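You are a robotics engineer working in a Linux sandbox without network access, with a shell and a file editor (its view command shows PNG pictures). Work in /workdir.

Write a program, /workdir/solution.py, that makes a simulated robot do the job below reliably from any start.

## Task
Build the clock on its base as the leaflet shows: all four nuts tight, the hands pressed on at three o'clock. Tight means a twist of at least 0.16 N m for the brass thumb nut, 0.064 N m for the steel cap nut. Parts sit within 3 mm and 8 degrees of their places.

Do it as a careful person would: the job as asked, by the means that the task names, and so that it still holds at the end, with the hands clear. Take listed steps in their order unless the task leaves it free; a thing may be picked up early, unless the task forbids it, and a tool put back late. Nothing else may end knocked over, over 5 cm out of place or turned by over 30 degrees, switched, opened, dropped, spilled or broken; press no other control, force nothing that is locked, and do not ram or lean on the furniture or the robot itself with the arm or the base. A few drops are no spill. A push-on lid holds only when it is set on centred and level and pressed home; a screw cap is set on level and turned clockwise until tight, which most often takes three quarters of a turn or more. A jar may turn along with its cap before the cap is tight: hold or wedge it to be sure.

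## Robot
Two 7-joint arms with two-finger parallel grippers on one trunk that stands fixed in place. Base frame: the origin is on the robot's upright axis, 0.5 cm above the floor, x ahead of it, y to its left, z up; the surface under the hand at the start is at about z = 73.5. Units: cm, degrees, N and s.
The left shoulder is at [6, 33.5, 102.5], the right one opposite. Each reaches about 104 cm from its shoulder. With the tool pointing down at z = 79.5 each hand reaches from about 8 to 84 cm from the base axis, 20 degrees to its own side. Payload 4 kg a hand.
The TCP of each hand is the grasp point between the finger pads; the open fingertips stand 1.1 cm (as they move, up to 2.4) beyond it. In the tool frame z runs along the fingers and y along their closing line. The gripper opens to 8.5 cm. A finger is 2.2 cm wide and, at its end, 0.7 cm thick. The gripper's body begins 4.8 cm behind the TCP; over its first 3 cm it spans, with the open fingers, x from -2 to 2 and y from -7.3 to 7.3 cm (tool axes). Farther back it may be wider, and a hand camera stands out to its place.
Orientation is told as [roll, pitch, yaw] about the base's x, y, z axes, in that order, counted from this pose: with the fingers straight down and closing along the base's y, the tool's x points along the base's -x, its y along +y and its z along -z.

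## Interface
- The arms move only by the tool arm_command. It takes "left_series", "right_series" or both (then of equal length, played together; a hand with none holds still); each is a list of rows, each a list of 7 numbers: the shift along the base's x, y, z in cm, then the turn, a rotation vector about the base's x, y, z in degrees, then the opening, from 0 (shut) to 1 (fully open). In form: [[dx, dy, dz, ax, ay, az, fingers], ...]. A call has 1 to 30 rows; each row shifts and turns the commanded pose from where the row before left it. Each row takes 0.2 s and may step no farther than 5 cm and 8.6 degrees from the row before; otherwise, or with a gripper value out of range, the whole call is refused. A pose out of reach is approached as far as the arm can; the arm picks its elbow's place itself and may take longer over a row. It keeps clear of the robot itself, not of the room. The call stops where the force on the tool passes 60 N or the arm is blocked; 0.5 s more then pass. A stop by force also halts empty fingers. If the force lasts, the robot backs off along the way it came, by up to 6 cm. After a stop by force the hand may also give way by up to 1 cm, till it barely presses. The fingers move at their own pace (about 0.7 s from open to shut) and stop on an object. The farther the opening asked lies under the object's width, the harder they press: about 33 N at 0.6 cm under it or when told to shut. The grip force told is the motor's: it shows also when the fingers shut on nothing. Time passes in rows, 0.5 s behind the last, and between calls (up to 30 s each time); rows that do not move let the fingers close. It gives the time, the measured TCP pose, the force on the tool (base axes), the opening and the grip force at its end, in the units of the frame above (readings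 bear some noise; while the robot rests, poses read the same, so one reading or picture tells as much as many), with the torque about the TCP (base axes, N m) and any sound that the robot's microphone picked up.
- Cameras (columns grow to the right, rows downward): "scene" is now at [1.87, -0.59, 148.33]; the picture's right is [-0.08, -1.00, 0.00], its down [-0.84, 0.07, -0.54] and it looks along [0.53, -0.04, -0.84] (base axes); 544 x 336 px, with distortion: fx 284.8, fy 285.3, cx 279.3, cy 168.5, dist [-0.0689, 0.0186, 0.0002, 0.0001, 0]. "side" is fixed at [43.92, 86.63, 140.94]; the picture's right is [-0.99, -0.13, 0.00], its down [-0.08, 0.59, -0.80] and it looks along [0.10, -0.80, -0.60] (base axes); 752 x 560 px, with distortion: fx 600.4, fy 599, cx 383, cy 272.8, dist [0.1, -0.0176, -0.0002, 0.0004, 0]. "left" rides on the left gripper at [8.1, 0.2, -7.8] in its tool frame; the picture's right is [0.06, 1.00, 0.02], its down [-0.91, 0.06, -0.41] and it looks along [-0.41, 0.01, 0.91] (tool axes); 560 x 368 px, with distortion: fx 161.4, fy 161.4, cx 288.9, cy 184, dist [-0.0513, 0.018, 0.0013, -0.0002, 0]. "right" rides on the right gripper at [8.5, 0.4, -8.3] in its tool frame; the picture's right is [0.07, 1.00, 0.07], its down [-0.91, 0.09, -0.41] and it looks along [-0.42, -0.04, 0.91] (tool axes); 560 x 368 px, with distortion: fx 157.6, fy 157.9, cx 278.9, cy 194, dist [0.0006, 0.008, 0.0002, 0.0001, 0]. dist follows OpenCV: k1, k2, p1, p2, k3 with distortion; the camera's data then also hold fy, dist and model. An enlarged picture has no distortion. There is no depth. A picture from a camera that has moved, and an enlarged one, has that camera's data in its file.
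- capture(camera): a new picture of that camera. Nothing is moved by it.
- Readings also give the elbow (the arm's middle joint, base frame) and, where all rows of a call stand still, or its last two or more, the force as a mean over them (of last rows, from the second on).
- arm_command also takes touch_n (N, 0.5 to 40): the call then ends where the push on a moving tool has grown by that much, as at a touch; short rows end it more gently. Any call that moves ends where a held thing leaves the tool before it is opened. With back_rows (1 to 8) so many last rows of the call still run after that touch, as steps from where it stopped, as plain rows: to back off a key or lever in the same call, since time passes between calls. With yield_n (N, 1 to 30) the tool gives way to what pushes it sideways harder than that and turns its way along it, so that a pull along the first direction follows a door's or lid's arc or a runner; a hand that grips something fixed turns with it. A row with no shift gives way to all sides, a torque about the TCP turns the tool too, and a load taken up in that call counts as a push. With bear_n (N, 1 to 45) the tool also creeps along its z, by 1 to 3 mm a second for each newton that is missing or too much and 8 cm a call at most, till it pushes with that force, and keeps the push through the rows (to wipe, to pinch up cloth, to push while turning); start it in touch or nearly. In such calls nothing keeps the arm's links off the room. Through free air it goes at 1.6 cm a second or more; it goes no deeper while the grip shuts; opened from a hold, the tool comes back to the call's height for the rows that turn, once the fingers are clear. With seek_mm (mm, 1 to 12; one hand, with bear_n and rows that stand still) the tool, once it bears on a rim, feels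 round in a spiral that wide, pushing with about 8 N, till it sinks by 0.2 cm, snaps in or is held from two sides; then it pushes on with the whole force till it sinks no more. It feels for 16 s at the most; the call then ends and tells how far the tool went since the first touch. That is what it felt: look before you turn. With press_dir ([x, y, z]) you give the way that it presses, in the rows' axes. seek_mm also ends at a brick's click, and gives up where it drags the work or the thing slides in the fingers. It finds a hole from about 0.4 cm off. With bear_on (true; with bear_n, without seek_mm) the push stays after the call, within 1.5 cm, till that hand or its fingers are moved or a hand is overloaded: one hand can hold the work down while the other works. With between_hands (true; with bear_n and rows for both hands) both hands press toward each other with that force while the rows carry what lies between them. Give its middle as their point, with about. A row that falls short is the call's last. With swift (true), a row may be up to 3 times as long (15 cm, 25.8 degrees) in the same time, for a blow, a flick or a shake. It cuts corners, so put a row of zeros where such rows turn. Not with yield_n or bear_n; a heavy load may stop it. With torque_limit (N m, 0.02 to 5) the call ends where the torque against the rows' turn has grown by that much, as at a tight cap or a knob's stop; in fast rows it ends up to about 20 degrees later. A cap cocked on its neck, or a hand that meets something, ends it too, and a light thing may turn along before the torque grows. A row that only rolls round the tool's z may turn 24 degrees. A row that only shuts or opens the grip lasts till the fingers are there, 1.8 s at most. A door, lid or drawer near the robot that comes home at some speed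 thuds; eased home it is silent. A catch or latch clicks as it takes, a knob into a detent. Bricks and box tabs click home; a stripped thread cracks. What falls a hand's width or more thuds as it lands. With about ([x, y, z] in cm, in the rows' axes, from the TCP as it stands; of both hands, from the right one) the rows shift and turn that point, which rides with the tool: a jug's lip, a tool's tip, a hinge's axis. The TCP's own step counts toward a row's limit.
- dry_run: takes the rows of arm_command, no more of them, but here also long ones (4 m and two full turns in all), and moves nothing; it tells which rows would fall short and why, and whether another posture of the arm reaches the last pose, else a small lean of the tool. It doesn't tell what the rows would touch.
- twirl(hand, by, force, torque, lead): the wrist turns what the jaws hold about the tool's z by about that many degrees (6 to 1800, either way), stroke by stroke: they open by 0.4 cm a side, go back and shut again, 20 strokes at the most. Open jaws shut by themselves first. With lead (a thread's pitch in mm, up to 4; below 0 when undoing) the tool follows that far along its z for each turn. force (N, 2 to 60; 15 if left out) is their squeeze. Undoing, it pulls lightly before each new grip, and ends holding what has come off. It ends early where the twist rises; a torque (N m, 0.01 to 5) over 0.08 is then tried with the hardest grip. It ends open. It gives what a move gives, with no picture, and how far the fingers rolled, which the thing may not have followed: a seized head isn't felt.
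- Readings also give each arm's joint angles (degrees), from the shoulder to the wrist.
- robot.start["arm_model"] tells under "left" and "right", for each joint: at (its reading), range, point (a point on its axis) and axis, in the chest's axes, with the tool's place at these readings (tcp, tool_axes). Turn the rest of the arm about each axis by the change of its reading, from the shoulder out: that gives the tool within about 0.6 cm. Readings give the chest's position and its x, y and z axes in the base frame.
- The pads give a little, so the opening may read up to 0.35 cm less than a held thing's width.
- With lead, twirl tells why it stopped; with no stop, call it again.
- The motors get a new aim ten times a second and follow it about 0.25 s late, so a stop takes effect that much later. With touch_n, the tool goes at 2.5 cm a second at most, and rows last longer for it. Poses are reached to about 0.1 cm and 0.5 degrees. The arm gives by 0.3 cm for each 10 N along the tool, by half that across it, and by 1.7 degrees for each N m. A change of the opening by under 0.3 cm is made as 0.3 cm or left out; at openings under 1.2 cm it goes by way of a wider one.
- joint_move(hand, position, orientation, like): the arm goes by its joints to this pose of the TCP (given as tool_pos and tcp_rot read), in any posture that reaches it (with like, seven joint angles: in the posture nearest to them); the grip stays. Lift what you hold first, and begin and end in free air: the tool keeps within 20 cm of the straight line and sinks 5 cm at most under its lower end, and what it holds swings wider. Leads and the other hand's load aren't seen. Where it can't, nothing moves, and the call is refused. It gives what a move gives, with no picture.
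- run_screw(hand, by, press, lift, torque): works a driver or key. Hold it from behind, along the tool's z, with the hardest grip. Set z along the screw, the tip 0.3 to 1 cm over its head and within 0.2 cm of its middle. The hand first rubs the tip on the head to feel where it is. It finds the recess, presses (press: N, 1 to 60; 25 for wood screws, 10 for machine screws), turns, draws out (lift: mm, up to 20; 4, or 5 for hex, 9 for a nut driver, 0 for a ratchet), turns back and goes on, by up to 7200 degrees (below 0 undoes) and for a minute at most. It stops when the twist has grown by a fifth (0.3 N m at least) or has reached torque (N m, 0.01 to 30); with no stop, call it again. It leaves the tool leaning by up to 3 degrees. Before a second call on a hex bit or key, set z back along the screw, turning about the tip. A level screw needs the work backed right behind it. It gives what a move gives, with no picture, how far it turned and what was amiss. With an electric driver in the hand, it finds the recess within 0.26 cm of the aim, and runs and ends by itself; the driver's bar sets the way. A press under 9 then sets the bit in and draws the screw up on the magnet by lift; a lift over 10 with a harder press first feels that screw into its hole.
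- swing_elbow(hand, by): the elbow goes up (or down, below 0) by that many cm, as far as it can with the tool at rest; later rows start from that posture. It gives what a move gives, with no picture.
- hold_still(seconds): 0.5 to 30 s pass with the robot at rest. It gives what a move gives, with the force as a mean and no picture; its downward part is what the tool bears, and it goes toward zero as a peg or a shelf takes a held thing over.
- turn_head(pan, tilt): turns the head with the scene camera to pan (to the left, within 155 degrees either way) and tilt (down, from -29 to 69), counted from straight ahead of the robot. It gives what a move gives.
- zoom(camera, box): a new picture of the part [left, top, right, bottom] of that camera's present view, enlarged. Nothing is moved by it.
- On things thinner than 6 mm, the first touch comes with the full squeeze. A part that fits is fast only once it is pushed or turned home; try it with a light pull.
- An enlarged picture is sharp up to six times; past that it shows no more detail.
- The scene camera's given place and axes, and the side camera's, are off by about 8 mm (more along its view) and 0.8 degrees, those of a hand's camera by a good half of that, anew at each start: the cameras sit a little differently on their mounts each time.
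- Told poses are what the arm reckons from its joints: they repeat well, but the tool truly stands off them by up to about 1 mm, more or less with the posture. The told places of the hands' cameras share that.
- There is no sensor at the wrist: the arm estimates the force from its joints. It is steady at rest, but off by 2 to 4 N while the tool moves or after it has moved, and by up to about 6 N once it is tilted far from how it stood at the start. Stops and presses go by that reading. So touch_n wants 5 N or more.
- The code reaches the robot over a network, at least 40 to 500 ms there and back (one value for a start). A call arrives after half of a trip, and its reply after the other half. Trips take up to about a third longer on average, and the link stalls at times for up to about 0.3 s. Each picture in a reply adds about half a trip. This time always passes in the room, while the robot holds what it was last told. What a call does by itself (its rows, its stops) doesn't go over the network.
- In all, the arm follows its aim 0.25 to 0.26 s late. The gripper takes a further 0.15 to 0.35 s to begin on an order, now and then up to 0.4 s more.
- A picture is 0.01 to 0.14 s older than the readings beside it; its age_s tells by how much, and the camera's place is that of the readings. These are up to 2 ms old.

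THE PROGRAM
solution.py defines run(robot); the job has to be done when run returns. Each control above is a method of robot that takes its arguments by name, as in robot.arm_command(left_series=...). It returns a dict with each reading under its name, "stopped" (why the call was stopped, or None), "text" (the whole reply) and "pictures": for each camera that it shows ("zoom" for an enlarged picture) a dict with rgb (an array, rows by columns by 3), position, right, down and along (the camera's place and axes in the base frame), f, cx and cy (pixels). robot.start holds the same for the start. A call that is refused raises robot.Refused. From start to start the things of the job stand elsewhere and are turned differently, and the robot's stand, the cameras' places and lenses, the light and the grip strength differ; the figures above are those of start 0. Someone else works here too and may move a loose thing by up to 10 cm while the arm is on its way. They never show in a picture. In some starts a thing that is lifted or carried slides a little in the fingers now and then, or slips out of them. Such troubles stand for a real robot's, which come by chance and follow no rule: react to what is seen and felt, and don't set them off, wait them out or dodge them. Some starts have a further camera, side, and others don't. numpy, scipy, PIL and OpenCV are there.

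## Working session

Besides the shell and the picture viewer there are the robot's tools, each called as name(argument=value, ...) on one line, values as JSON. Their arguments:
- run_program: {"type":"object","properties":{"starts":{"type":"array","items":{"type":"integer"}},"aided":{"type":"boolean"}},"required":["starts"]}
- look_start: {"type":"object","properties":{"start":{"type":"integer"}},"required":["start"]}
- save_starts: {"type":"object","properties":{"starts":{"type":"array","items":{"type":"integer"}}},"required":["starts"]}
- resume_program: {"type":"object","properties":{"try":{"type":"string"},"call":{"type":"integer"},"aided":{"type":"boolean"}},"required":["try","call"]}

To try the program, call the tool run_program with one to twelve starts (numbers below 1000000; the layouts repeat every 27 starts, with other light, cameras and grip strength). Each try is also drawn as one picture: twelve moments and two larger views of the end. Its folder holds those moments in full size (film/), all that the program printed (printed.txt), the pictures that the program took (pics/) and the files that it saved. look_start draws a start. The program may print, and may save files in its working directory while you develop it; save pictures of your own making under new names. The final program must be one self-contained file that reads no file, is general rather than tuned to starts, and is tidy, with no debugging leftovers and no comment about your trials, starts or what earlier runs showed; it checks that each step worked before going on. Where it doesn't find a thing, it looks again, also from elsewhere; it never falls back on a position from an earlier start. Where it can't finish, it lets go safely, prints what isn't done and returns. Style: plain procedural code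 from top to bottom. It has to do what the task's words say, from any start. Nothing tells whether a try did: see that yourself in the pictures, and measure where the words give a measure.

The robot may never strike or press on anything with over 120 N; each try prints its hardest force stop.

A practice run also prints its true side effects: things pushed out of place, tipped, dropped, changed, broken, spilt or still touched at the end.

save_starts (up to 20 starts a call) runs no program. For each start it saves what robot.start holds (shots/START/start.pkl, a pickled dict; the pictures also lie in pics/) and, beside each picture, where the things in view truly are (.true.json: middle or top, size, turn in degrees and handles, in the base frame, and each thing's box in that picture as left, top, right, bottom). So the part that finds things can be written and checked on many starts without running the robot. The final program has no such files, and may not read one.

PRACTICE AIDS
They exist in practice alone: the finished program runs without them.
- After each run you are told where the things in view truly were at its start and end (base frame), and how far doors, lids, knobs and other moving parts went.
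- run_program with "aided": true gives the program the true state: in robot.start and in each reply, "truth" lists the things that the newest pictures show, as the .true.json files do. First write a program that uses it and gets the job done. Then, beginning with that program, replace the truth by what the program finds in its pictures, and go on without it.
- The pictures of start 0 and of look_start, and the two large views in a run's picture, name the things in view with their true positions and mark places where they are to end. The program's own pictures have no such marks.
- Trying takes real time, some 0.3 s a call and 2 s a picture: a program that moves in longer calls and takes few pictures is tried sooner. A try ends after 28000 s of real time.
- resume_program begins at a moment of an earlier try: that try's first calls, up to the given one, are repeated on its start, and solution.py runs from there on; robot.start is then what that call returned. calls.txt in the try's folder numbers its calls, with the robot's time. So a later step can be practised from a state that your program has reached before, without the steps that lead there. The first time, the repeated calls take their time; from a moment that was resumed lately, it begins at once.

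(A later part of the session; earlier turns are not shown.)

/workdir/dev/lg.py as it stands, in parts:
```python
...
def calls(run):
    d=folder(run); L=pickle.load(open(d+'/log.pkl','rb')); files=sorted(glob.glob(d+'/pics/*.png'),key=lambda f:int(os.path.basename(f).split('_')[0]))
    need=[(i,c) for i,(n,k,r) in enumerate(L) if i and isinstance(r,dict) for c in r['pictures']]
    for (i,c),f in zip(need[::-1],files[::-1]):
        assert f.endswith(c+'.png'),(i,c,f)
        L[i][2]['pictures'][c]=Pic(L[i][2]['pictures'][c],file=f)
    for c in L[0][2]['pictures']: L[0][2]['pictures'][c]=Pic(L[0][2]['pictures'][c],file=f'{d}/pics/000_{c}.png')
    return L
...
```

```bash
cd /workdir && cat src/10_motion.py src/20_vision.py
```

```text
# ---------------------------------------------------------------- arms

def tool_axes(heading, tilt, roll=0.0):
    """Tool axes as columns: the camera's side faces `heading`, and the fingers lean that way by `tilt`."""
    lean = rodrigues([0, -np.radians(tilt), 0]) @ rodrigues([np.radians(roll), 0, 0])
    return about_z(heading) @ lean @ np.diag([1.0, -1, -1])


def azimuth(hand, p):
    return bearing(np.asarray(p)[:2] - SHOULDER[hand][:2])


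def tool_angles(hand, p, axes):
    """Heading, tilt and roll, with the heading counted on the side that the wrist can turn through."""
    heading, pitch, roll = Rotation.from_matrix(axes @ np.diag([1.0, -1, -1])).as_euler('ZYX', degrees=True)
    ahead = azimuth(hand, p - WRIST * axes[:, 2])
    return np.array([ahead + wrap(heading - ahead), -pitch, roll])


def posture(hand, p, axes):
    """Elbow-up joint angles for a tool pose, and the wrist's distance from the shoulder."""
    z = axes[:, 2]
    wrist = p - WRIST * z - SHOULDER[hand]
    span = norm(wrist)
    d = np.clip(span, UPPER_ARM - FOREARM + 0.1, UPPER_ARM + FOREARM - 0.01)
    turn = np.arctan2(wrist[1], wrist[0])
    rise = np.arcsin(wrist[2] / span) + np.arccos((UPPER_ARM ** 2 + d * d - FOREARM ** 2) / (2 * UPPER_ARM * d))
    bend = np.arccos((d * d - UPPER_ARM ** 2 - FOREARM ** 2) / (2 * UPPER_ARM * FOREARM))
    plane = about_z(np.degrees(turn)) @ rodrigues([0, np.pi / 2 - rise + bend, 0])
    m = plane.T @ axes @ np.diag([-1.0, -1, 1])
    side = SIDE[hand]
    joints = [-side * turn, np.pi / 2 - rise, 0, bend, side * np.arctan2(m[1, 2], m[0, 2]),
              np.arccos(np.clip(m[2, 2], -1, 1)), side * np.arctan2(m[2, 1], -m[2, 0])]
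    return np.degrees(joints), span


def strain(hand, p, axes):
    """How awkward a tool pose is for the arm; infinite where it is out of reach."""
    q, span = posture(hand, p, axes)
    if not 29 < span < 72.6 or not 14 < q[5] < 112 or abs(q[4]) > 125 or abs(q[6]) > 165 or abs(q[0]) > 120:
        return np.inf
    over = [(span - 69) / 4, (38 - span) / 8, (28 - q[5]) / 12, (abs(q[4]) - 80) / 40, (abs(q[6]) - 100) / 60]
    return sum(max(0.0, x) ** 2 for x in over)


def tool(job, hand):
    turn = Rotation.from_euler('xyz', job.reading[hand + '_tcp_rot'], degrees=True).as_matrix()
    return np.array(job.reading[hand + '_tool_pos'], float), turn @ TOOL_DOWN


def send(job, hand, steps, **options):
    """Plays rows of shifts and turns at the present opening; tells why they stopped, if they did."""
    rows = [[float(x) for x in step] + [float(job.opening[hand] / WIDEST)] for step in steps]
    for first in range(0, len(rows), 30):
        job.reading = job.robot.arm_command(**{hand + '_series': rows[first:first + 30]}, **options)
        if job.reading['stopped']:
            return job.reading['stopped']
    return None


def move(job, hand, *poses, pace=4.0, **options):
    """Goes straight through tool poses (position, axes); axes of None keep the orientation."""
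    p, axes = tool(job, hand)
    steps = []
    for goal, goal_axes in poses:
        start = tool_angles(hand, p, axes)
        change = np.zeros(3) if goal_axes is None else tool_angles(hand, goal, goal_axes) - start
        count = int(np.ceil(max(norm(goal - p) / pace, norm(change) / 7.5, 1)))
        for k in range(1, count + 1):
            turned = tool_axes(*(start + change * k / count))
            steps.append([*((goal - p) / count), *Rotation.from_matrix(turned @ axes.T).as_rotvec(degrees=True)])
            axes = turned
        p = goal
    return send(job, hand, steps + [STILL], **options)


def joint_move(job, hand, p, axes):
    turn = Rotation.from_matrix(axes @ TOOL_DOWN).as_euler('xyz', degrees=True)
    job.reading = job.robot.joint_move(hand=hand, position=p.tolist(), orientation=turn.tolist(),
                                       like=posture(hand, p, axes)[0].tolist())


def park_pose(hand):
    return SHOULDER[hand] + about_z(72 * SIDE[hand]) @ [44, 0, 4], tool_axes(50 * SIDE[hand], 0)


# ---------------------------------------------------------------- pictures

def make_view(picture, mount, fingers=()):
    """A picture with its camera's data; `fingers` are sets of corners of solids that hide what is behind them."""
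    u, _, vt = np.linalg.svd(np.column_stack([picture['right'], picture['down'], picture['along']]))
    view = mounted(SimpleNamespace(
        rgb=picture['rgb'], told=(np.array(picture['position'], float), u @ vt), dist=picture.get('dist'),
        focal=np.array([picture['f'], picture.get('fy', picture['f'])]),
        middle=np.array([picture['cx'], picture['cy']]), layers={}), mount)
    view.clear = np.ones(view.rgb.shape[:2], np.float32)
    for corners in fingers:
        cv2.fillConvexPoly(view.clear, cv2.convexHull(project(view, corners).round().astype(np.int32)), 0)
    view.gx, view.gy = gradients(view.rgb, view.clear, 1.0)
    return view


def gradients(rgb, clear, blur):
    soft = cv2.GaussianBlur(np.sqrt(rgb.astype(np.float32) + 4), (0, 0), blur)
    return [cv2.Sobel(soft, cv2.CV_32F, *order) * clear[..., None] / 8 for order in ((1, 0), (0, 1))]


def mounted(view, mount):
    """The view with its camera shifted and turned, in the camera's own axes, from where it is told to be."""
    origin, axes = chain(view.told, (mount[:3], rodrigues(mount[3:])))
    return SimpleNamespace(**{**vars(view), 'origin': origin, 'axes': axes})


def project(view, points):
    local = (np.asarray(points, float) - view.origin) @ view.axes
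    xy = local[..., :2] / np.maximum(local[..., 2:], 0.5)
    if view.dist is not None:
        k1, k2, p1, p2, k3 = view.dist
        r2 = np.minimum((xy * xy).sum(-1, keepdims=True), 8)
        xy = xy * (1 + r2 * (k1 + r2 * (k2 + r2 * k3)) + 2 * (xy @ [[p2], [p1]])) + r2 * [p2, p1]
    return xy * view.focal + view.middle


def sight(view, pixels):
    """Unit rays through pixels."""
    xy = (np.asarray(pixels, float) - view.middle) / view.focal
    if view.dist is not None:
        xy = cv2.undistortPointsIter(xy.reshape(-1, 1, 2), LEVEL, np.array(view.dist, float), None, None,
                                     (cv2.TERM_CRITERIA_COUNT, 30, 0)).reshape(xy.shape)
    rays = np.concatenate([xy, np.ones_like(xy[..., :1])], -1) @ view.axes.T
    return rays / norm(rays, axis=-1, keepdims=True)


def at_height(view, pixels, z):
    rays = sight(view, pixels)
    return view.origin + rays * (z - view.origin[2]) / np.minimum(rays[..., 2:], -0.05)


def pixels_per_cm(view, point):
    return view.focal[0] / max(1.0, (point - view.origin) @ view.axes[:, 2])


def sample(image, pixels):
    pixels = np.asarray(pixels, np.float32)
    values = cv2.remap(image, pixels.reshape(-1, pixels.shape[-2], 2), None, cv2.INTER_LINEAR)
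    return values.reshape(pixels.shape[:-1] + image.shape[2:])


def outline(view, form, pose):
    """The edges of a shape that the camera can see, as points with their tangents."""
    eye = (view.origin - pose[0]) @ pose[1]
    edges = form.edges
    if len(form.drums):
        x, y, radius, low, high = form.drums.T
        toward = np.arctan2(eye[1] - y, eye[0] - x)
        half = np.arccos(radius / np.maximum(np.hypot(eye[0] - x, eye[1] - y), radius))
        sides = [np.column_stack([x + radius * np.cos(a), y + radius * np.sin(a), low + (high - low) * k,
                                  0 * x, 0 * x, 1 + 0 * x])[half > 1.2]
                 for a in (toward - half, toward + half) for k in (0.2, 0.4, 0.6, 0.8)]
        edges = np.vstack([edges] + sides)
        start, ray = edges[:, None, :3], (eye - edges[:, :3])[:, None]
        offset = start[..., :2] - form.drums[:, :2]
        ends = np.sort([(z - start[..., 2]) / ray[..., 2] for z in (low + 0.01, high - 0.01)], axis=0)
        nearest = -(offset * ray[..., :2]).sum(-1) / ((ray[..., :2] ** 2).sum(-1) + 1e-9)
        nearest = np.clip(nearest, np.maximum(ends[0], 0), ends[1])
        hidden = (ends[1] > 0) & (norm(offset + nearest[..., None] * ray[..., :2], axis=-1) < radius - 0.01)
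        edges = edges[~hidden.any(1)]
    return np.hstack([placed(pose, edges[:, :3]), edges[:, 3:] @ pose[1].T])


def edge_pixels(view, edges):
    """Where edge points fall in the picture, and their normals there."""
    pixels = project(view, edges[:, :3])
    along = project(view, edges[:, :3] + 0.01 * edges[:, 3:]) - pixels
    return pixels, along[:, ::-1] * [1, -1] / (norm(along, axis=1, keepdims=True) + 1e-12)


def across(gx, gy, nx, ny):
    """By how much the colour changes faster across an edge than along it."""
    return np.maximum(norm(gx * nx + gy * ny, axis=-1) - norm(gx * ny - gy * nx, axis=-1), 0)


def ramp(value, low, high):
    return np.clip((value - low) / (high - low), 0, 1)


def layers_of(view, shrink):
    """Edge strength in eight directions, then how well each pixel suits each colour name."""
    if shrink not in view.layers:
        rgb, clear = [cv2.resize(image, None, fx=1 / shrink, fy=1 / shrink, interpolation=cv2.INTER_AREA)
                      for image in (view.rgb, view.clear)]
        clear = cv2.erode(clear, np.ones((3, 3)))
        gx, gy = gradients(rgb, clear, 0.7)
        strength = np.array([across(gx, gy, float(np.cos(a)), float(np.sin(a))) for a in np.arange(8) * np.pi / 8])
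        r, g, b = np.log(cv2.GaussianBlur(rgb.astype(np.float32), (0, 0), 0.6) + 6).transpose(2, 0, 1)
        light = np.maximum(r, g) - np.percentile(g[clear >= clear.max()], 60)
        yellow = ramp(g - b - 0.8 * (r - g), 0.12, 0.3)
        brass = yellow * ramp(r - g, 0.02, 0.1)
        copper = (1 - 0.7 * yellow) * ramp(r - g, 0.22, 0.34)
        steel = ramp(abs(r - b), 0.45, 0.25) * ramp(light, -1.0, -0.6)
        black = ramp(light, -0.35, -0.8)
        hole = ramp(cv2.morphologyEx(light, cv2.MORPH_BLACKHAT, np.ones((17, 17))), 0.15, 0.5)
        pale = ramp(abs(r - b), 0.6, 0.4) * ramp(r - np.percentile(r, 30), 0.25, 0.5)
        colours = np.array([brass, copper, steel, black, hole, pale, 1 - brass, 1 - black, 1 - pale]) * clear
        view.layers[shrink] = np.pad(np.concatenate([strength / (strength + 0.3), colours]),
                                     ((0, 0), (MARGIN, MARGIN), (MARGIN, MARGIN))).astype(np.float32)
    return view.layers[shrink]


MARGIN = 90


def search(view, form, pose, reach, detail=14):
    """Slides a shape up to `reach` cm over the picture, seen at about `detail` pixels a cm; gives (score, pose)."""
    edges = outline(view, form, pose)
    middle = edges[:, :3].mean(0)
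    scale = pixels_per_cm(view, middle)
    shrink = max(1, round(scale / detail))
    layers = layers_of(view, shrink)
    half = int(min(reach * scale / shrink + 1, MARGIN / 2 - 1))
    windows = np.lib.stride_tricks.sliding_window_view(layers, (2 * half + 1,) * 2, axis=(1, 2))

    def mean_of(layer, pixels):
        corner = np.round((pixels + 0.5) / shrink - 0.5).astype(int) + MARGIN - half
        column, row = np.clip(corner, 0, np.array(windows.shape[2:0:-1]) - 1).T
        return windows[layer, row, column].mean(0)

    pixels, normals = edge_pixels(view, edges)
    score = mean_of(np.round(np.arctan2(normals[:, 1], normals[:, 0]) * 8 / np.pi).astype(int) % 8, pixels)
    for colour, points in form.patches:
        score *= 0.2 + 0.8 * mean_of(colour, project(view, placed(pose, points)))
    row, column = np.unravel_index(score.argmax(), score.shape)
    found = at_height(view, project(view, middle) + shrink * np.array([column - half, row - half]), middle[2])
    return float(score[row, column]), (pose[0] + found - middle, pose[1])


def scan(view, kind, cells, reach, detail=14):
    """Searches for an upright thing round each cell where its main colour shows; gives (score, pose) for each."""
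    form = SHAPES[kind]
    colour, points = form.patches[0]
    size = int(2 * reach * max(pixels_per_cm(view, cell) for cell in cells)) + 1
    near = cv2.dilate(layers_of(view, 1)[colour], np.ones((size, size)))
    results = []
    for axes in map(about_z, form.turns):
        likely = sample(near, project(view, cells[:, None] + points @ axes.T) + MARGIN).mean(1) > 0.6
        results += [search(view, form, (cell, axes), reach, detail) for cell in cells[likely]]
    return results


def snap(view, edges, spread):
    """The nearest clear edge in the picture for each edge point: its pixel, normal and weight."""
    pixels, normals = edge_pixels(view, edges)
    steps = np.arange(-int(6 * spread + 2), int(6 * spread + 2) + 1) * 0.5
    probes = pixels[:, None] + steps[:, None] * normals[:, None]
    s = across(sample(view.gx, probes), sample(view.gy, probes), normals[:, None, :1], normals[:, None, 1:])
    mid = s[:, 1:-1]
    weight = (mid >= s[:, :-2]) * (mid > s[:, 2:]) * mid / (mid + 0.15) * np.exp(-0.5 * (steps[1:-1] / spread) ** 2)
    rows, best = np.arange(len(s)), weight.argmax(1)
    a, b, c = s[rows, best], s[rows, best + 1], s[rows, best + 2]
    shift = steps[best + 1] + 0.25 * np.clip((c - a) / np.maximum(2 * b - a - c, 1e-6), -1, 1)
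    return pixels + shift[:, None] * normals, normals, weight[rows, best]


def agreement(view, form, pose):
    """How well the visible part of a shape's outline lies on edges of the picture, from 0 to 1."""
    edges = outline(view, form, pose)
    seen = sample(view.clear, project(view, edges[:, :3]))
    return float((snap(view, edges, 1.5)[2] * seen).sum() / max(seen.sum(), 0.4 * len(seen)))


def nudged(pose, change, pivot):
    """The pose shifted by change[:3] and turned by change[3:] about a point of its own."""
    axes = rodrigues(change[3:]) @ pose[1]
    return pose[0] + change[:3] + (pose[1] - axes) @ pivot, axes


def refine(views, form, pose, doubt, spreads=(4, 3, 2, 1.5, 1.2)):
    """Fits a shape's pose to the edges in the views; `doubt` is how far each shift and turn may be off."""
    pivot = form.edges[:, :3].mean(0)
    change, prior = np.zeros(6), np.diag(1 / np.square(doubt))
    for spread in spreads:
        now = nudged(pose, change, pivot)
        slopes, misses, weights = [], [], []
        for view in views:
            edges = outline(view, form, now)
            local = placed(inverse(now), edges[:, :3])
            found, normals, weight = snap(view, edges, spread)
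            off = np.array([((project(view, placed(nudged(pose, change + d, pivot), local)) - found) * normals).sum(1)
                            for d in 1e-4 * np.eye(7, 6, -1)])
            slopes.append((off[1:] - off[0]).T / 1e-4)
            misses.append(off[0])
            weights.append(weight)
        slope, miss, weight, step = np.vstack(slopes), np.concatenate(misses), np.concatenate(weights), np.zeros(6)
        for _ in range(4):
            w = weight / (1 + ((miss + slope @ step) / (0.6 * spread)) ** 2)
            step = np.linalg.solve(slope.T @ (slope * w[:, None]) + prior, -slope.T @ (w * miss) - prior @ change)
        change = change + step
    pose = nudged(pose, change, pivot)
    return np.mean([agreement(view, form, pose) for view in views]), pose


def best_of(results):
    return max(results, key=lambda result: result[0], default=(0.0, None))


def fingertip(opening):
    """How far the fingertips stand beyond the TCP."""
    return np.sqrt(5.715 ** 2 - (opening / 2 - 0.55) ** 2) - 3.265


def finger_solids(pose, opening):
    """Corners of convex solids that cover the gripper: pads, links and palm."""
    gap, tip = opening / 2 - 0.05, fingertip(opening) + 0.05
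    sections = [(1.15, [(gap, tip), (gap + 0.8, tip), (gap + 1.45, tip - 0.6), (gap + 1.45, tip - 4), (gap, tip - 4)]),
                (1.8, [(gap, tip - 3.6), (gap + 3.1, tip - 4.4), (6.5 + gap / 3.5, -6.5 - gap / 2), (gap, tip - 5.2)]),
                (2.0, [(gap, tip - 4.3), (gap + 1.4, tip - 4.3), (2.0, -7.5), (0.6, -7.5)]),
                (2.0, [(0, -4.8), (2.2, -4.8), (4.2, -8), (0, -8)])]
    return [placed(pose, [(x, side * y, z) for y, z in corners for x in (-half, half)])
            for half, corners in sections for side in (-1, 1)]
```

```bash
cd /workdir && cat src/30_base.py src/40_survey.py dev/env.py dev/lg.py dev/wrap.py
```

```text
# ---------------------------------------------------------------- the base and the cameras' mounts

def pin_tip(base, name):
    return placed(base, PINS[name][:3])


def sight_pins(view, base, names, reach):
    """The tips of these pins that the view shows clearly, as (view, name, pixel)."""
    sightings = []
    for name in names:
        tip = pin_tip(base, name)
        if sample(view.clear, project(view, tip + circle(0.5, 0, 8)[:, :3])).min() > 0.5:
            _, pose = search(view, SHAPES['pin'], (tip, LEVEL), reach, 50)
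            score, pose = refine([view], SHAPES['pin'], pose, [0.1, 0.1] + [1e-4] * 4, (2, 1.5, 1))
            if score > 0.4:
                sightings.append((view, name, project(view, pose[0])))
    return sightings


def adjust(sightings, mount, base, mount_doubt, base_doubt):
    """The camera mount and base pose that explain the sightings best, and each sighting's miss in cm."""
    def state(x):
        return mount + x[:6], (base[0] + x[6:9], about_z(x[9]) @ base[1])

    def misses(x):
        new_mount, new_base = state(x)
        views = {id(view): mounted(view, new_mount) for view, _, _ in sightings}
        return np.array([(project(views[id(view)], pin_tip(new_base, name)) - pixel)
                         / pixels_per_cm(view, pin_tip(base, name)) for view, name, pixel in sightings])

    doubt = np.concatenate([mount_doubt, base_doubt])
    x = np.zeros(10)
    for tolerance in (1.0, 0.2, 0.07, 0.05):
        weight = 1 / np.hypot(1, norm(misses(x), axis=1, keepdims=True) / tolerance)
        x = least_squares(lambda y: np.append(misses(y) * weight / 0.04, y / doubt), x, x_scale=doubt).x
    return *state(x), norm(misses(x), axis=1)


MOUNT_DOUBT = np.array([0.5, 0.5, 0.5, 0.012, 0.012, 0.012])


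def apparent_base(view, base, reach, turns):
    """The base's pose as this view shows it, whatever the error of the camera's place."""
    _, pose = best_of(search(view, SHAPES['base'], (base[0] + UP * rise, about_z(turn) @ base[1]), reach, 5)
                      for turn in turns for rise in (-1.4, -0.7, 0, 0.7, 1.4))
    return refine([view], SHAPES['base'], pose, [1, 1, 1, 0.02, 0.02, 0.03], (3, 2, 1.5, 1.2, 1))


def mount_from(view, apparent, true):
    """The mount with which a thing that appears at one pose is seen at its true one."""
    shift, turn = chain(chain(inverse(view.told), chain(true, inverse(apparent))), (view.origin, view.axes))
    return np.append(shift, Rotation.from_matrix(turn).as_rotvec())


# ---------------------------------------------------------------- the table

def bare_table(view, points, base):
    """Which of these grid points show the bare table top, and which lie within the table's outline."""
    colour = sample(cv2.GaussianBlur(np.log(view.rgb.astype(np.float32) + 6), (0, 0), 0.8), project(view, points))
    tone = colour @ np.array([[0.15, 1, 0], [0, -1, 0.6], [0, 0, -0.6]], np.float32)
    away = abs(points - base[0])
    beside = (away[..., 0] < 15) & (away[..., 1] > 17) & (away[..., 1] < 45)
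    like = norm(tone - np.median(tone[beside], 0), axis=-1) < 0.1
    smooth = cv2.morphologyEx(colour, cv2.MORPH_GRADIENT, np.ones((2, 2))).max(-1) < 0.09
    _, labels = cv2.connectedComponents(cv2.morphologyEx(np.uint8(like & smooth), cv2.MORPH_OPEN, np.ones((3, 3))))
    bare = np.isin(labels, np.flatnonzero(np.bincount(labels[beside])[1:] > 0.1 * beside.sum()) + 1)
    within = cv2.fillConvexPoly(np.zeros(bare.shape, np.uint8), cv2.convexHull(cv2.findNonZero(np.uint8(bare))), 1)
    return bare, within > 0


import sys,glob,time; sys.path.insert(0,'/workdir/dev')
from lg import *
for _f in sorted(glob.glob('/workdir/src/*.py')): exec(compile(open(_f).read(),_f,'exec'),globals())
np.set_printoptions(precision=3,suppress=True,linewidth=200)
Z6=np.zeros(6)
KIND={'spring barrel':'barrel','centre wheel':'centre wheel','copper third wheel':'third wheel','steel escape wheel':'escape wheel','black anchor':'anchor','clock bell':'bell','small hour wheel':'hour wheel','brass thumb nut':'thumb nut','short hour hand':'hour hand','long minute hand':'minute hand','steel cap nut':'cap nut','brass bridge':'bridge','dial ring':'dial','clock base':'base'}
def tpose(t):
    k=KIND[t['name']]; yaw=t['yaw']+{'anchor':180,'minute hand':90}.get(k,0); off={'anchor':.43,'hour hand':2.13,'minute hand':3.2}.get(k,0)
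    return np.r_[t['centre'][:2],t['foot_top_z'][0]]-about_z(yaw)[:,0]*off,about_z(yaw)
def crop(v,Es,P,half,size=200):
    c=project(v,P); sc=size/2/(half*pixels_per_cm(v,P)); M=np.array([[sc,0,size/2-sc*c[0]],[0,sc,size/2-sc*c[1]]])
    im=cv2.warpAffine((v.rgb*(.6+.4*v.clear[...,None])+(1-v.clear[...,None])*[0,0,60]).astype(np.uint8),M,(size,size),flags=cv2.INTER_CUBIC)
    for E in Es:
        for u in project(v,E[:,:3])*sc+M[:,2]:
            x,y=int(round(u[0])),int(round(u[1]))
            if 0<=x<size and 0<=y<size: im[y,x]=(255,0,255)
    return im
def draw(v,Es):
    im=(v.rgb*(.6+.4*v.clear[...,None])+(1-v.clear[...,None])*[0,0,60]).astype(np.uint8)
    for E in Es:
        for u in project(v,E[:,:3]):
            x,y=int(round(u[0])),int(round(u[1]))
            if 0<=x<im.shape[1] and 0<=y<im.shape[0]: im[y:y+2,x:x+1]=(255,0,255)
    return im
def reading_at(L,i):
    while not(isinstance(L[i][2],dict) and 'left_tool_pos' in L[i][2]): i-=1
    return L[i][2]
def view_at(L,i,mount=Z6):
    cam=L[i][1]['camera']; r=reading_at(L,i)
    return make_view(pic(L[i]),mount,finger_solids(tool(SimpleNamespace(reading=r),cam),r[cam+'_opening']) if cam in SIDE else ())
import pickle,sys,glob,os,numpy as np
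from PIL import Image, ImageDraw
def load(n): return pickle.load(open(glob.glob(f'/workdir/runs/{int(n):03d}_*/log.pkl')[0],'rb'))
def folder(run):
    a,_,b=str(run).partition('_'); return sorted(glob.glob(f'/workdir/runs/{int(a):03d}_start{b or "*"}'))[0]
class Pic(dict):
    def __missing__(s,k):
        if k=='rgb': return np.array(Image.open(s['file']).convert('RGB'))
        raise KeyError(k)
def calls(run):
    d=folder(run); L=pickle.load(open(d+'/log.pkl','rb')); files=sorted(glob.glob(d+'/pics/*.png'),key=lambda f:int(os.path.basename(f).split('_')[0]))
    need=[(i,c) for i,(n,k,r) in enumerate(L) if i and isinstance(r,dict) for c in r['pictures']]
    for (i,c),f in zip(need[::-1],files[::-1]):
        assert f.endswith(c+'.png'),(i,c,f)
        L[i][2]['pictures'][c]=Pic(L[i][2]['pictures'][c],file=f)
    for c in L[0][2]['pictures']: L[0][2]['pictures'][c]=Pic(L[0][2]['pictures'][c],file=f'{d}/pics/000_{c}.png')
    return L
def sheet(ims,out='/tmp/a.png',cols=3,scale=1,labels=None):
    ims=[Image.fromarray(i) for i in ims]
    if scale!=1: ims=[i.resize((int(i.width*scale),int(i.height*scale)),Image.LANCZOS) for i in ims]
    w=max(i.width for i in ims);h=max(i.height for i in ims)
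    M=Image.new('RGB',(w*min(cols,len(ims)),h*((len(ims)+cols-1)//cols)))
    for k,i in enumerate(ims):
        i=i.convert('RGB')
        if labels: ImageDraw.Draw(i).text((3,3),str(labels[k]),fill=(255,255,0))
        M.paste(i,((k%cols)*w,(k//cols)*h))
    M.save(out)
def pic(c): return next(iter(c[2]['pictures'].values()))
if __name__=='__main__':
    L=calls(sys.argv[1]); idx=[]
    for a in sys.argv[2].split(','):
        lo,_,hi=a.partition('-'); idx+=[i for i in range(int(lo),min(len(L),int(hi or lo)+1)) if isinstance(L[i][2],dict) and L[i][2]['pictures']]
    sheet([pic(L[i])['rgb'] for i in idx],'/tmp/a.png',int(sys.argv[3]) if len(sys.argv)>3 else 3,float(sys.argv[4]) if len(sys.argv)>4 else 1,idx)


# ======== dev wrapper
import pickle as _pk, traceback as _tb, time as _tm
np.set_printoptions(precision=2, suppress=True, linewidth=200)
class _Logged:
    def __init__(s, robot):
        s.r = robot; s.start = robot.start; s.Refused = robot.Refused; s.log = []; s.n = 0; s.add('start', {}, robot.start)
    def add(s, name, k, r):
        d = dict(r); d['pictures'] = {c: {a: b for a, b in p.items() if a != 'rgb'} for c, p in r.get('pictures', {}).items()}
        s.log.append((name, k, d))
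    def __getattr__(s, name):
        def f(**k):
            try: r = getattr(s.r, name)(**k)
            except s.Refused as e:
                print('REFUSED', name, e); s.log.append((name, k, str(e))); raise
            s.n += 1; s.add(name, k, r)
            if name not in ('capture', 'zoom'):
                ex = [l[:110] for l in r['text'].split('\n') if not l.startswith(('left_', 'right_', 'time', 'chest', 'head')) and 'joints allow' not in l]
                if ex: print('      #%d' % s.n, ex)
            return r
        return f
_run = run
def run(robot):
    global LOGGED
    LOGGED = w = _Logged(robot); t = _tm.time(); c = _tm.process_time()
    try: _run(w)
    except Exception: print(_tb.format_exc())
    print('calls', w.n, 'real', round(_tm.time() - t), 'cpu', round(_tm.process_time() - c))
    _pk.dump(w.log, open('log.pkl', 'wb'))
```

View /workdir/start0/pics/000_side.png

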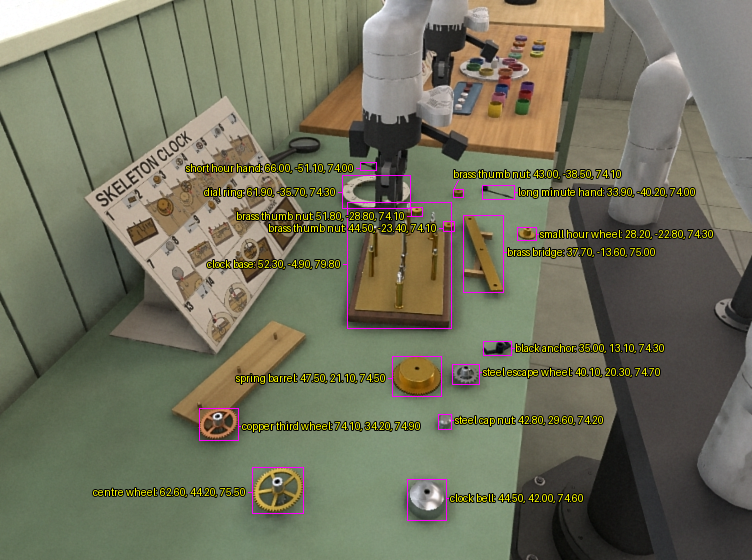

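```bash
cd /workdir && cat /tmp/t.py; cat dev/c1.py; cat dev/t_cal.py; cat dev/lay.py; cat dev/pr.sh
```

```text
import sys; sys.path.insert(0,'/workdir/dev')
from env import *
CAL=pickle.load(open('/workdir/dev/cal12.pkl','rb')); SC=pickle.load(open('/workdir/dev/scene12.pkl','rb')); ims=[]
for s in range(28,40):
    L=calls(f'12_{s}'); b=CAL[s,'left'][1]; v=view_at(L,3,SC[s]); tz=b[0][2]; t0=time.time()
    T=[(KIND[t['name']],tpose(t)) for t in L[3][2]['truth']]
    P=grid(b[0],45,85,.5); bare,within=bare_table(v,P,b)
    im=sample(v.rgb,project(v,P)); im[~bare]=im[~bare]*.7+[70,0,0]; im[~within]//=2; ims.append(im[::-1,::-1].copy())
    big=[(k,best_of(scan(v,k,P[::16,::16][within[::16,::16]],5))) for k in ('leaflet','bridge','dial')]
    line_=f"{s} "+' '.join(f'{k[:4]} {r[0]:.2f}' for k,r in big)
    hulls=[cv2.convexHull(project(v,placed(p,SHAPES[k].edges[:,:3])).astype(np.float32)) for k,p in [(k,r[1]) for k,r in big]+[('base',b)]]
    free=lambda p:all(cv2.pointPolygonTest(h,tuple(project(v,p)),False)<0 for h in hulls)
    busy=cv2.dilate(np.uint8(~bare&(cv2.erode(np.uint8(within),np.ones((7,7)))>0)),np.ones((5,5)))>0; cells=np.array([c for c in P[::6,::6][busy[::6,::6]] if free(c+UP)])
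    V=[view_at(L,i,SC[s]) for i in range(13,12+len(T)) if T[i-12][0] not in('bridge','dial')]
    off=np.array([np.abs((project(w,cells)-[272,168])/[272,168]).max(1) for w in V]).argmin(0)
    for k in ('barrel','centre wheel','third wheel','bell','escape wheel','hour wheel','anchor','minute hand','hour hand','thumb nut','cap nut'):
        R=[r for j,w in enumerate(V) if (off==j).any() for r in scan(w,k,cells[off==j],1.8) if free(r[1][0]+UP)]
        tr=[p for n,p in T if n==k]
        good=min(best_of([r for r in R if norm((r[1][0]-p[0])[:2])<1.6])[0] for p in tr)
        f=best_of([r for r in R if all(norm((r[1][0]-p[0])[:2])>2.5 for p in tr)])
        near=min(T,key=lambda t:norm(t[1][0]-f[1][0])) if f[1] else None
        line_+=f" {k[:3]}{k.split()[-1][0]} {good:.2f}/{f[0]:.2f}{near[0][:3] if near and norm(near[1][0]-f[1][0])<3 else '   '}"
    print(line_.replace('0.','.'),len(cells),round(time.time()-t0))
sheet(ims,cols=4,scale=1.3)
def run(robot):
    job=SimpleNamespace(robot=robot,reading=robot.start,opening={h:8.5 for h in SIDE})
    for h in SIDE:
        joint_move(job,h,*park_pose(h)); print(posture(h,*park_pose(h))[0],job.reading[h+'_joint angles'],job.reading['time'])
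    r=robot.capture(camera='scene'); T=r['truth']; v=view_of(r['pictures']['scene'])
    B=[t for t in T if t['name']=='clock base'][0]; tz=B['foot_top_z'][0]; c=np.r_[B['centre'][:2],tz]
    def zoom(cam,v,P,k):
        H,W=v['rgb'].shape[:2]; u=proj(v,P); w,h=W/k,H/k
        if not(0<u[0]<W and 0<u[1]<H): return
        l=np.clip(u[0]-w/2,0,W-w); t=np.clip(u[1]-h/2,0,H-h)
        robot.zoom(camera=cam,box=[int(round(x)) for x in (l,t,l+w,t+h)])
    for dx in (15,-15):
        for dy in (48,16,-16,-48): zoom('scene',v,c+[dx,dy,0],3)
    for t in T: zoom('scene',v,np.array(t['centre']),3 if max(t['size'])>10 else 6)
    for h in SIDE:
        az=azimuth(h,c)
        for rel,th in ((-100,5),(-45,25),(0,45),(45,25),(100,5)):
            R=tool_axes(az-rel*SIDE[h],th); p=c+UP*(21 if th<30 else 19)-(R@[8.3,0,-8])*[1,1,0]
            while strain(h,p,R)>1.0 and posture(h,p,R)[1]>60: p-=about_z(az)[:,0]
            while strain(h,p,R)>1.0 and posture(h,p,R)[1]<50: p+=about_z(az)[:,0]
            move(job,h,(p,R)); print(h,rel,th,p-c,tool(job,h)[0]-p,posture(h,p,R)[0].round(),job.reading[h+'_joint angles'],job.reading['time'])
            v=view_of(robot.capture(camera=h)['pictures'][h])
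            zoom(h,v,c+UP*4,2)
            for q in ((10,0,8.5),(-11,2.5,9),(0,5.7,9),(0,-5.7,9)): zoom(h,v,c+about_z(B['yaw'])@q,6)
        move(job,h,park_pose(h))
import sys; sys.path.insert(0,'/workdir/dev')
from env import *
import collections
out={}; RES=collections.defaultdict(list); bad=[]
for s in range(28,40):
    L=calls(f'12_{s}'); T={KIND[t['name']]:tpose(t) for t in L[3][2]['truth']}; t0=time.time()
    z=view_at(L,12); _,b0=apparent_base(z,(np.r_[T['base'][0][:2],74],T['base'][1]),4,(-2,0,2)); b0=(b0[0],about_z(bearing(b0[1][:,0])))
    for h in SIDE:
        S=[]; sc=[]
        for i,c in enumerate(L):
            if c[0]=='capture' and c[1]['camera']==h:
                q,ap=apparent_base(view_at(L,i),b0,4,(-3,-1.5,0,1.5,3)); sc.append(q); first=i
            if c[0]=='zoom' and c[1]['camera']==h and i>first+1: S+=sight_pins(view_at(L,i),ap,PINS,.3)
        m,b,miss=adjust(S,Z6,b0,MOUNT_DOUBT,[3,3,3,5])
        print(s,h,np.round(sc,2),len(S),m,b[0]-T['base'][0],round(wrap(bearing(b[1][:,0])-bearing(T['base'][1][:,0])),2),np.percentile(miss,[50,90,100]),round(time.time()-t0,1))
        out[s,h]=(m,b)
        for (v,n,px),e in zip(S,miss):
            v=mounted(v,m); RES[n].append((placed(inverse(b),v.origin),sight(v,px)@b[1]))
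            if e>.12: bad.append(crop(v,[outline(v,SHAPES['pin'],(at_height(v,px,pin_tip(b,n)[2]),LEVEL))],pin_tip(b,n),1))
pickle.dump(out,open('/workdir/dev/cal12.pkl','wb'))
for n,r in RES.items():
    p=np.array(PINS[n][:3],float)
    x=least_squares(lambda p:np.concatenate([np.cross(p-o,d) for o,d in r]),p,loss='cauchy',f_scale=.03).x; print(n,len(r),x,x-p)
sheet(bad[:40],cols=8)
import json,glob,numpy as np,pickle
def layout(s):
    T={}
    for f in glob.glob(f'/workdir/shots/{s}/pics/*.true.json'):
        for t in json.load(open(f))['things']:
            k=(t['name'],tuple(t['centre'])); T[k]=t
    return list(T.values())
if __name__=='__main__':
    for s in range(14):
        L=layout(s)
        print(s,len(L),' '.join(f"{t['name'].split()[-2][:3]}{t['name'].split()[-1][:2]}({t['centre'][0]:.0f},{t['centre'][1]:.0f}{','+str(int(t['yaw'])) if t['name'].split()[-1] in ('base','anchor','ring','hand','bridge') else ''})" for t in sorted(L,key=lambda t:t['name'])))
#!/bin/bash
cat /workdir/runs/$(printf %03d $1)_*/printed.txt | sed -e "s/: the force on the tool changed by as much.*/ TOUCH/" | cut -c1-${2:-330}
```

```bash
cd /workdir && python3 - <<'E'
import sys; sys.path.insert(0,'/workdir/dev')
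from env import *
L=calls('6')
for i,c in enumerate(L):
    if c[0] in('capture','zoom'): print(i,c[0][0],c[1]['camera'][0],end=' | ')
print()
print([ (t['name'],t['centre'],t['size'],t['yaw'],t['foot_top_z']) for t in L[0][2]['truth']])
print(L[0][2]['truth'][0])
E
cat dev/e4.py | head -60; ls dev/e*.py; cat dev/lib1.py
```

```text
def run(robot):
    init(robot); T=truth()
    top=lambda n: np.array([*T[n]['centre'][:2],T[n]['foot_top_z'][1]])
    jmove('right',[45,-35,104],20,0); jmove('left',[45,35,104],0,0); h='left'
    mv(h,[53,32,TZ+4],0,0,op=0.0,still=3); down(h,2.5); mv(h,[53,32,TZ+8])
    for n,tag,rs,w,dep,pin,H,seat in [('spring barrel','barrel',(.335,2.29),5.2,1.2,'barrel',2.0,2.45),('centre wheel','cen',(.335,.57),1.25,.9,'cen',4.0,2.45),('copper third wheel','third',(.335,.57),1.25,.9,'third',2.6,4.4),('steel escape wheel','esc',(.335,.57),1.25,.9,'esc',2.4,4.95),('clock bell','bell',(.355,),4.8,1.9,'bell',2.1,4.5)]:
        L=pick(h,top(n),rings(*rs),w,dep,0,tag=tag)
        Q,L=over(h,L,rings(*rs),pin,H,-88 if pin!='bell' else 2,tag=tag)
        down(h,foot(h,L,H)-seat+.3); print('foot',foot(h,L,H),seat); look(h,Q,4,tag+'_down')
        release(h,w); tr(h,n,'base')
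    save()
dev/e1.py
dev/e2.py
dev/e3.py
dev/e4.py
dev/e5.py
dev/e6.py
dev/e7.py
dev/e8.py
dev/env.py
np.set_printoptions(precision=3,suppress=True,linewidth=150)
CORR={'left':np.array([-0.111,-0.613,-0.193,-0.022,0.008,-0.004]),'right':np.array([-0.281,-0.14,-0.34,0.002,-0.004,0.005])}
PINS=dict(A=(11.77,0,9.5),B=(-11.77,0,9.5),anchor=(9.88,0,7.5),esc=(6.9,0,7.5),third=(3.64,0,7.5),cen=(0,0,12.55),barrel=(-4.44,0,5.32),bell=(-10.47,5,8.2))
TZ=73.27; I3=np.eye(3); UP=np.array([0,0,1.])
def basept(p): return yawm(91.94)@p+[52.24,-4.88,TZ]
def tipz(op): return 2.45-(5.715-np.sqrt(5.715**2-(op/2-.55)**2))
def tool(h):
    p,R=pose(h); return p,R@R0
def look(h,P,half,tag=''):
    p=cap(h,tag+'_full'); return view_of(zoom_at(h,p,P,half,tag),CORR[h])
def settle(h,p,psi,th,n=4,verbose=False):
    for i in range(n):
        mv(h,p,psi,th); q,R,a,b=angles(h)
        e=np.degrees(np.linalg.norm(cv2.Rodrigues(R@tool_R(psi,th).T)[0]))
        if verbose: print('   settle',q-p,round(e,2))
        if np.linalg.norm(q-p)<.02 and e<.25: break
def pin_edges(v,P,r1=.2,r2=.295,h=.1):
    a=np.degrees(np.arctan2(*(P-v['o'])[1::-1]))
    s=np.array([-np.sin(np.radians(a)),np.cos(np.radians(a)),0])*r2
    return placed(np.vstack([circle(r1,0,24),circle(r2,-h,16,a0=a-90,a1=a+90),line(s-[0,0,h],s-[0,0,.6],6),line(-s-[0,0,h],-s-[0,0,.6],6)]),P,I3)
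def spot(v,efn,P,rad):
    s=v['f']/np.linalg.norm(P-v['o']); d,sc=shift_search(v,efn(v,P),rad*s,1.5); p=hit(v,proj(v,P)+d,P[2])
    y,q=fit(lambda y:[(v,efn(v,p+[y[0],y[1],0]))],np.zeros(2),[.2,.2],(2,1.5,1)); return p+[y[0],y[1],0],q[0]
def tri(obs):
    M=0;b=0
    for v,p in obs:
        d=(p-v['o'])/np.linalg.norm(p-v['o']); Q=I3-np.outer(d,d); M=M+Q; b=b+Q@p
    return np.linalg.solve(M,b)
def rings(*rs): return lambda v,P: placed(np.vstack([circle(r,0,32) for r in rs]),P,I3)
def two_views(h,efn,P,psi,th,hover,tag,rad=.3):
    R=tool_R(psi,th); obs=[]
    for off in (5,0):
        mv(h,P+UP*hover-R[:,2]*2.4+R[:,1]*off,psi,th); v=look(h,P,2.5,tag); p,q=spot(v,efn,P,rad); obs.append((v,p))
    Q=tri(obs); print(tag,'seen',Q-P,round(q,2)); return Q
def pick(h,P,efn,width,depth,psi,th=0,tag='',pre=None):
    R=tool_R(psi,th); mv(h,[*tool(h)[0][:2],TZ+19]); mv(h,[*P[:2],TZ+19],psi,th,op=8.5)
    P=two_views(h,efn,P,psi,th,5,tag)
    g=P-UP*depth-R[:,2]*tipz(width)+R[:,0]*min(.7,th/40)
    mv(h,g+UP*2.5,psi,th,op=pre or min(8.5,width+1.5),still=3); settle(h,g,psi,th,verbose=tag=='barrel')
    mv(h,op=0,still=3); show(h,'gripped')
    cmd(h,[[0,0,1,0,0,0,0]]*4); return in_hand(h,efn,R.T@(P-g),tag)
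def in_hand(h,efn,L,tag):
    p,R=tool(h); v=look(h,p+R@L,3,tag+'_held'); q,s=spot(v,efn,p+R@L,.3); L2=R.T@(q-p); print(tag,'in hand',L2,L2-L,round(s,2)); return L2
def over(h,L,efn,pin,height,psi,th=0,tag=''):
    P=basept(PINS[pin]); R=tool_R(psi,th); zc=TZ+16.5+height
    mv(h,[*tool(h)[0][:2],zc]); back=-tool_R(psi,0)[:,0]*4; obs=[]
    for off in (4,-1):
        mv(h,np.r_[P[:2],zc]+back+R[:,1]*off,psi,th); v=look(h,P,2.5,tag+'_pin'); p,q=spot(v,pin_edges,P,.25); obs.append((v,p))
    Q=tri(obs); print(tag,'pin',Q-P,round(q,2))
    mv(h,[*(Q-R@L)[:2],zc],psi,th); mv(h,Q+UP*(height+.5)-R@L,psi,th); L=in_hand(h,efn,L,tag)
    settle(h,Q+UP*(height+.2)-R@L,psi,th,verbose=True); show(h,'over'); return Q,L
def down(h,dz,f=6,step=.25,**k):
    n=int(np.ceil(dz/step))
    for i in range(0,n,30):
        r=cmd(h,[[0,0,-dz/n,0,0,0,G.open[h]]]*min(30,n-i),touch_n=f,**k); extra(r); show(h,'down')
        if r['stopped']: break
def foot(h,L,height):
    p,R=tool(h); return round((p+R@L)[2]-height-TZ,3)
def tr(h,*names):
    r=G.robot.capture(camera='scene')
    for t in r['truth']:
        if any(n in t['name'] for n in names): print('   TRUE',t['name'],yawm(-91.94)@(np.array(t['centre'])-basept([0,0,0])),t['yaw'],t['tilt'],np.array(t['foot_top_z'])-TZ)
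def release(h,width,d=.6):
    mv(h,op=width+d,still=3); mv(h,[*tool(h)[0][:2],TZ+19],step=2); show(h,'released')
def shift(h,d,step=4.,**k):
    n=int(max(1,np.ceil(np.linalg.norm(d)/step))); r=cmd(h,[[*(np.array(d)/n),0,0,0,G.open[h]]]*n,**k); extra(r); return r
def settle(h,p,psi,th,n=4,verbose=False,L=np.zeros(3)):
    mv(h,p-tool_R(psi,th)@L,psi,th)
    for i in range(n):
        q,R=tool(h); e=p-q-R@L
        if verbose: print('   settle',e)
        if np.hypot(*e[:2])<.025 and abs(e[2])<.06: break
        cmd(h,[[e[0],e[1],e[2]+.3,0,0,0,G.open[h]],[0,0,-.3,0,0,0,G.open[h]]])
def over(h,L,efn,pin,height,psi,th=0,tag=''):
    P=basept(PINS[pin]); R=tool_R(psi,th); zc=TZ+16.5+height
    mv(h,[*tool(h)[0][:2],zc]); back=-tool_R(psi,0)[:,0]*4; obs=[]
    for off in (4,-3):
        mv(h,np.r_[P[:2],zc]+back+R[:,1]*off,psi,th); v=look(h,P,2.5,tag+'_pin'); p,q=spot(v,pin_edges,P,.25); obs.append((v,p))
    Q=tri(obs); print(tag,'pin',Q-P,round(q,2))
    mv(h,[*(Q-R@L)[:2],zc],psi,th); mv(h,Q+UP*(height+.5)-R@L,psi,th); L=in_hand(h,efn,L,tag)
    settle(h,Q+UP*(height+.2),psi,th,verbose=True,L=L); show(h,'over'); return Q,L
def tr(h,*names):
    r=G.robot.capture(camera='scene')
    for t in r['truth']:
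        p=yawm(-91.94)@(np.array(t['centre'])-basept([0,0,0]))
        if any(n in t['name'] for n in names) and np.hypot(*p[:2])<16: print('   TRUE',t['name'],p.round(2),t['yaw'],t['tilt'],np.array(t['foot_top_z'])-TZ)
def show(h,tag=''):
    r=G.r
    print(tag,r[h+'_tool_pos'],r[h+'_tcp_rot'],'F',r[h+'_force'],'M',r[h+'_moment'],'op',r[h+'_opening'],r[h+'_grasp_force'])
_mv=mv
def mv(h,p=None,psi=None,th=None,op=None,still=1,**k): return _mv(h,p,psi,th,op,still,**k)
def arc(h,C,deg,dz=0,step=8.3,**k):
    p,R=tool(h); n=int(np.ceil(abs(deg)/step)); rows=[]; r=p-C; r[2]=0
    for i in range(n):
        r2=yawm(deg/n)@r; rows.append([*(r2-r)[:2],dz/n,0,0,deg/n,G.open[h]]); r=r2
    r=cmd(h,rows,**k); extra(r); return r
def jaws(h,op):
    G.open[h]=op/8.5; r=cmd(h,[[0]*6+[op/8.5]]); extra(r)Traceback (most recent call last):
  File "<stdin>", line 3, in <module>
  File "/workdir/dev/lg.py", line 12, in calls
    need=[(i,c) for i,(n,k,r) in enumerate(L) if i and isinstance(r,dict) for c in r['pictures']]
                      ^^^^^^^
ValueError: too many values to unpack (expected 3)
```

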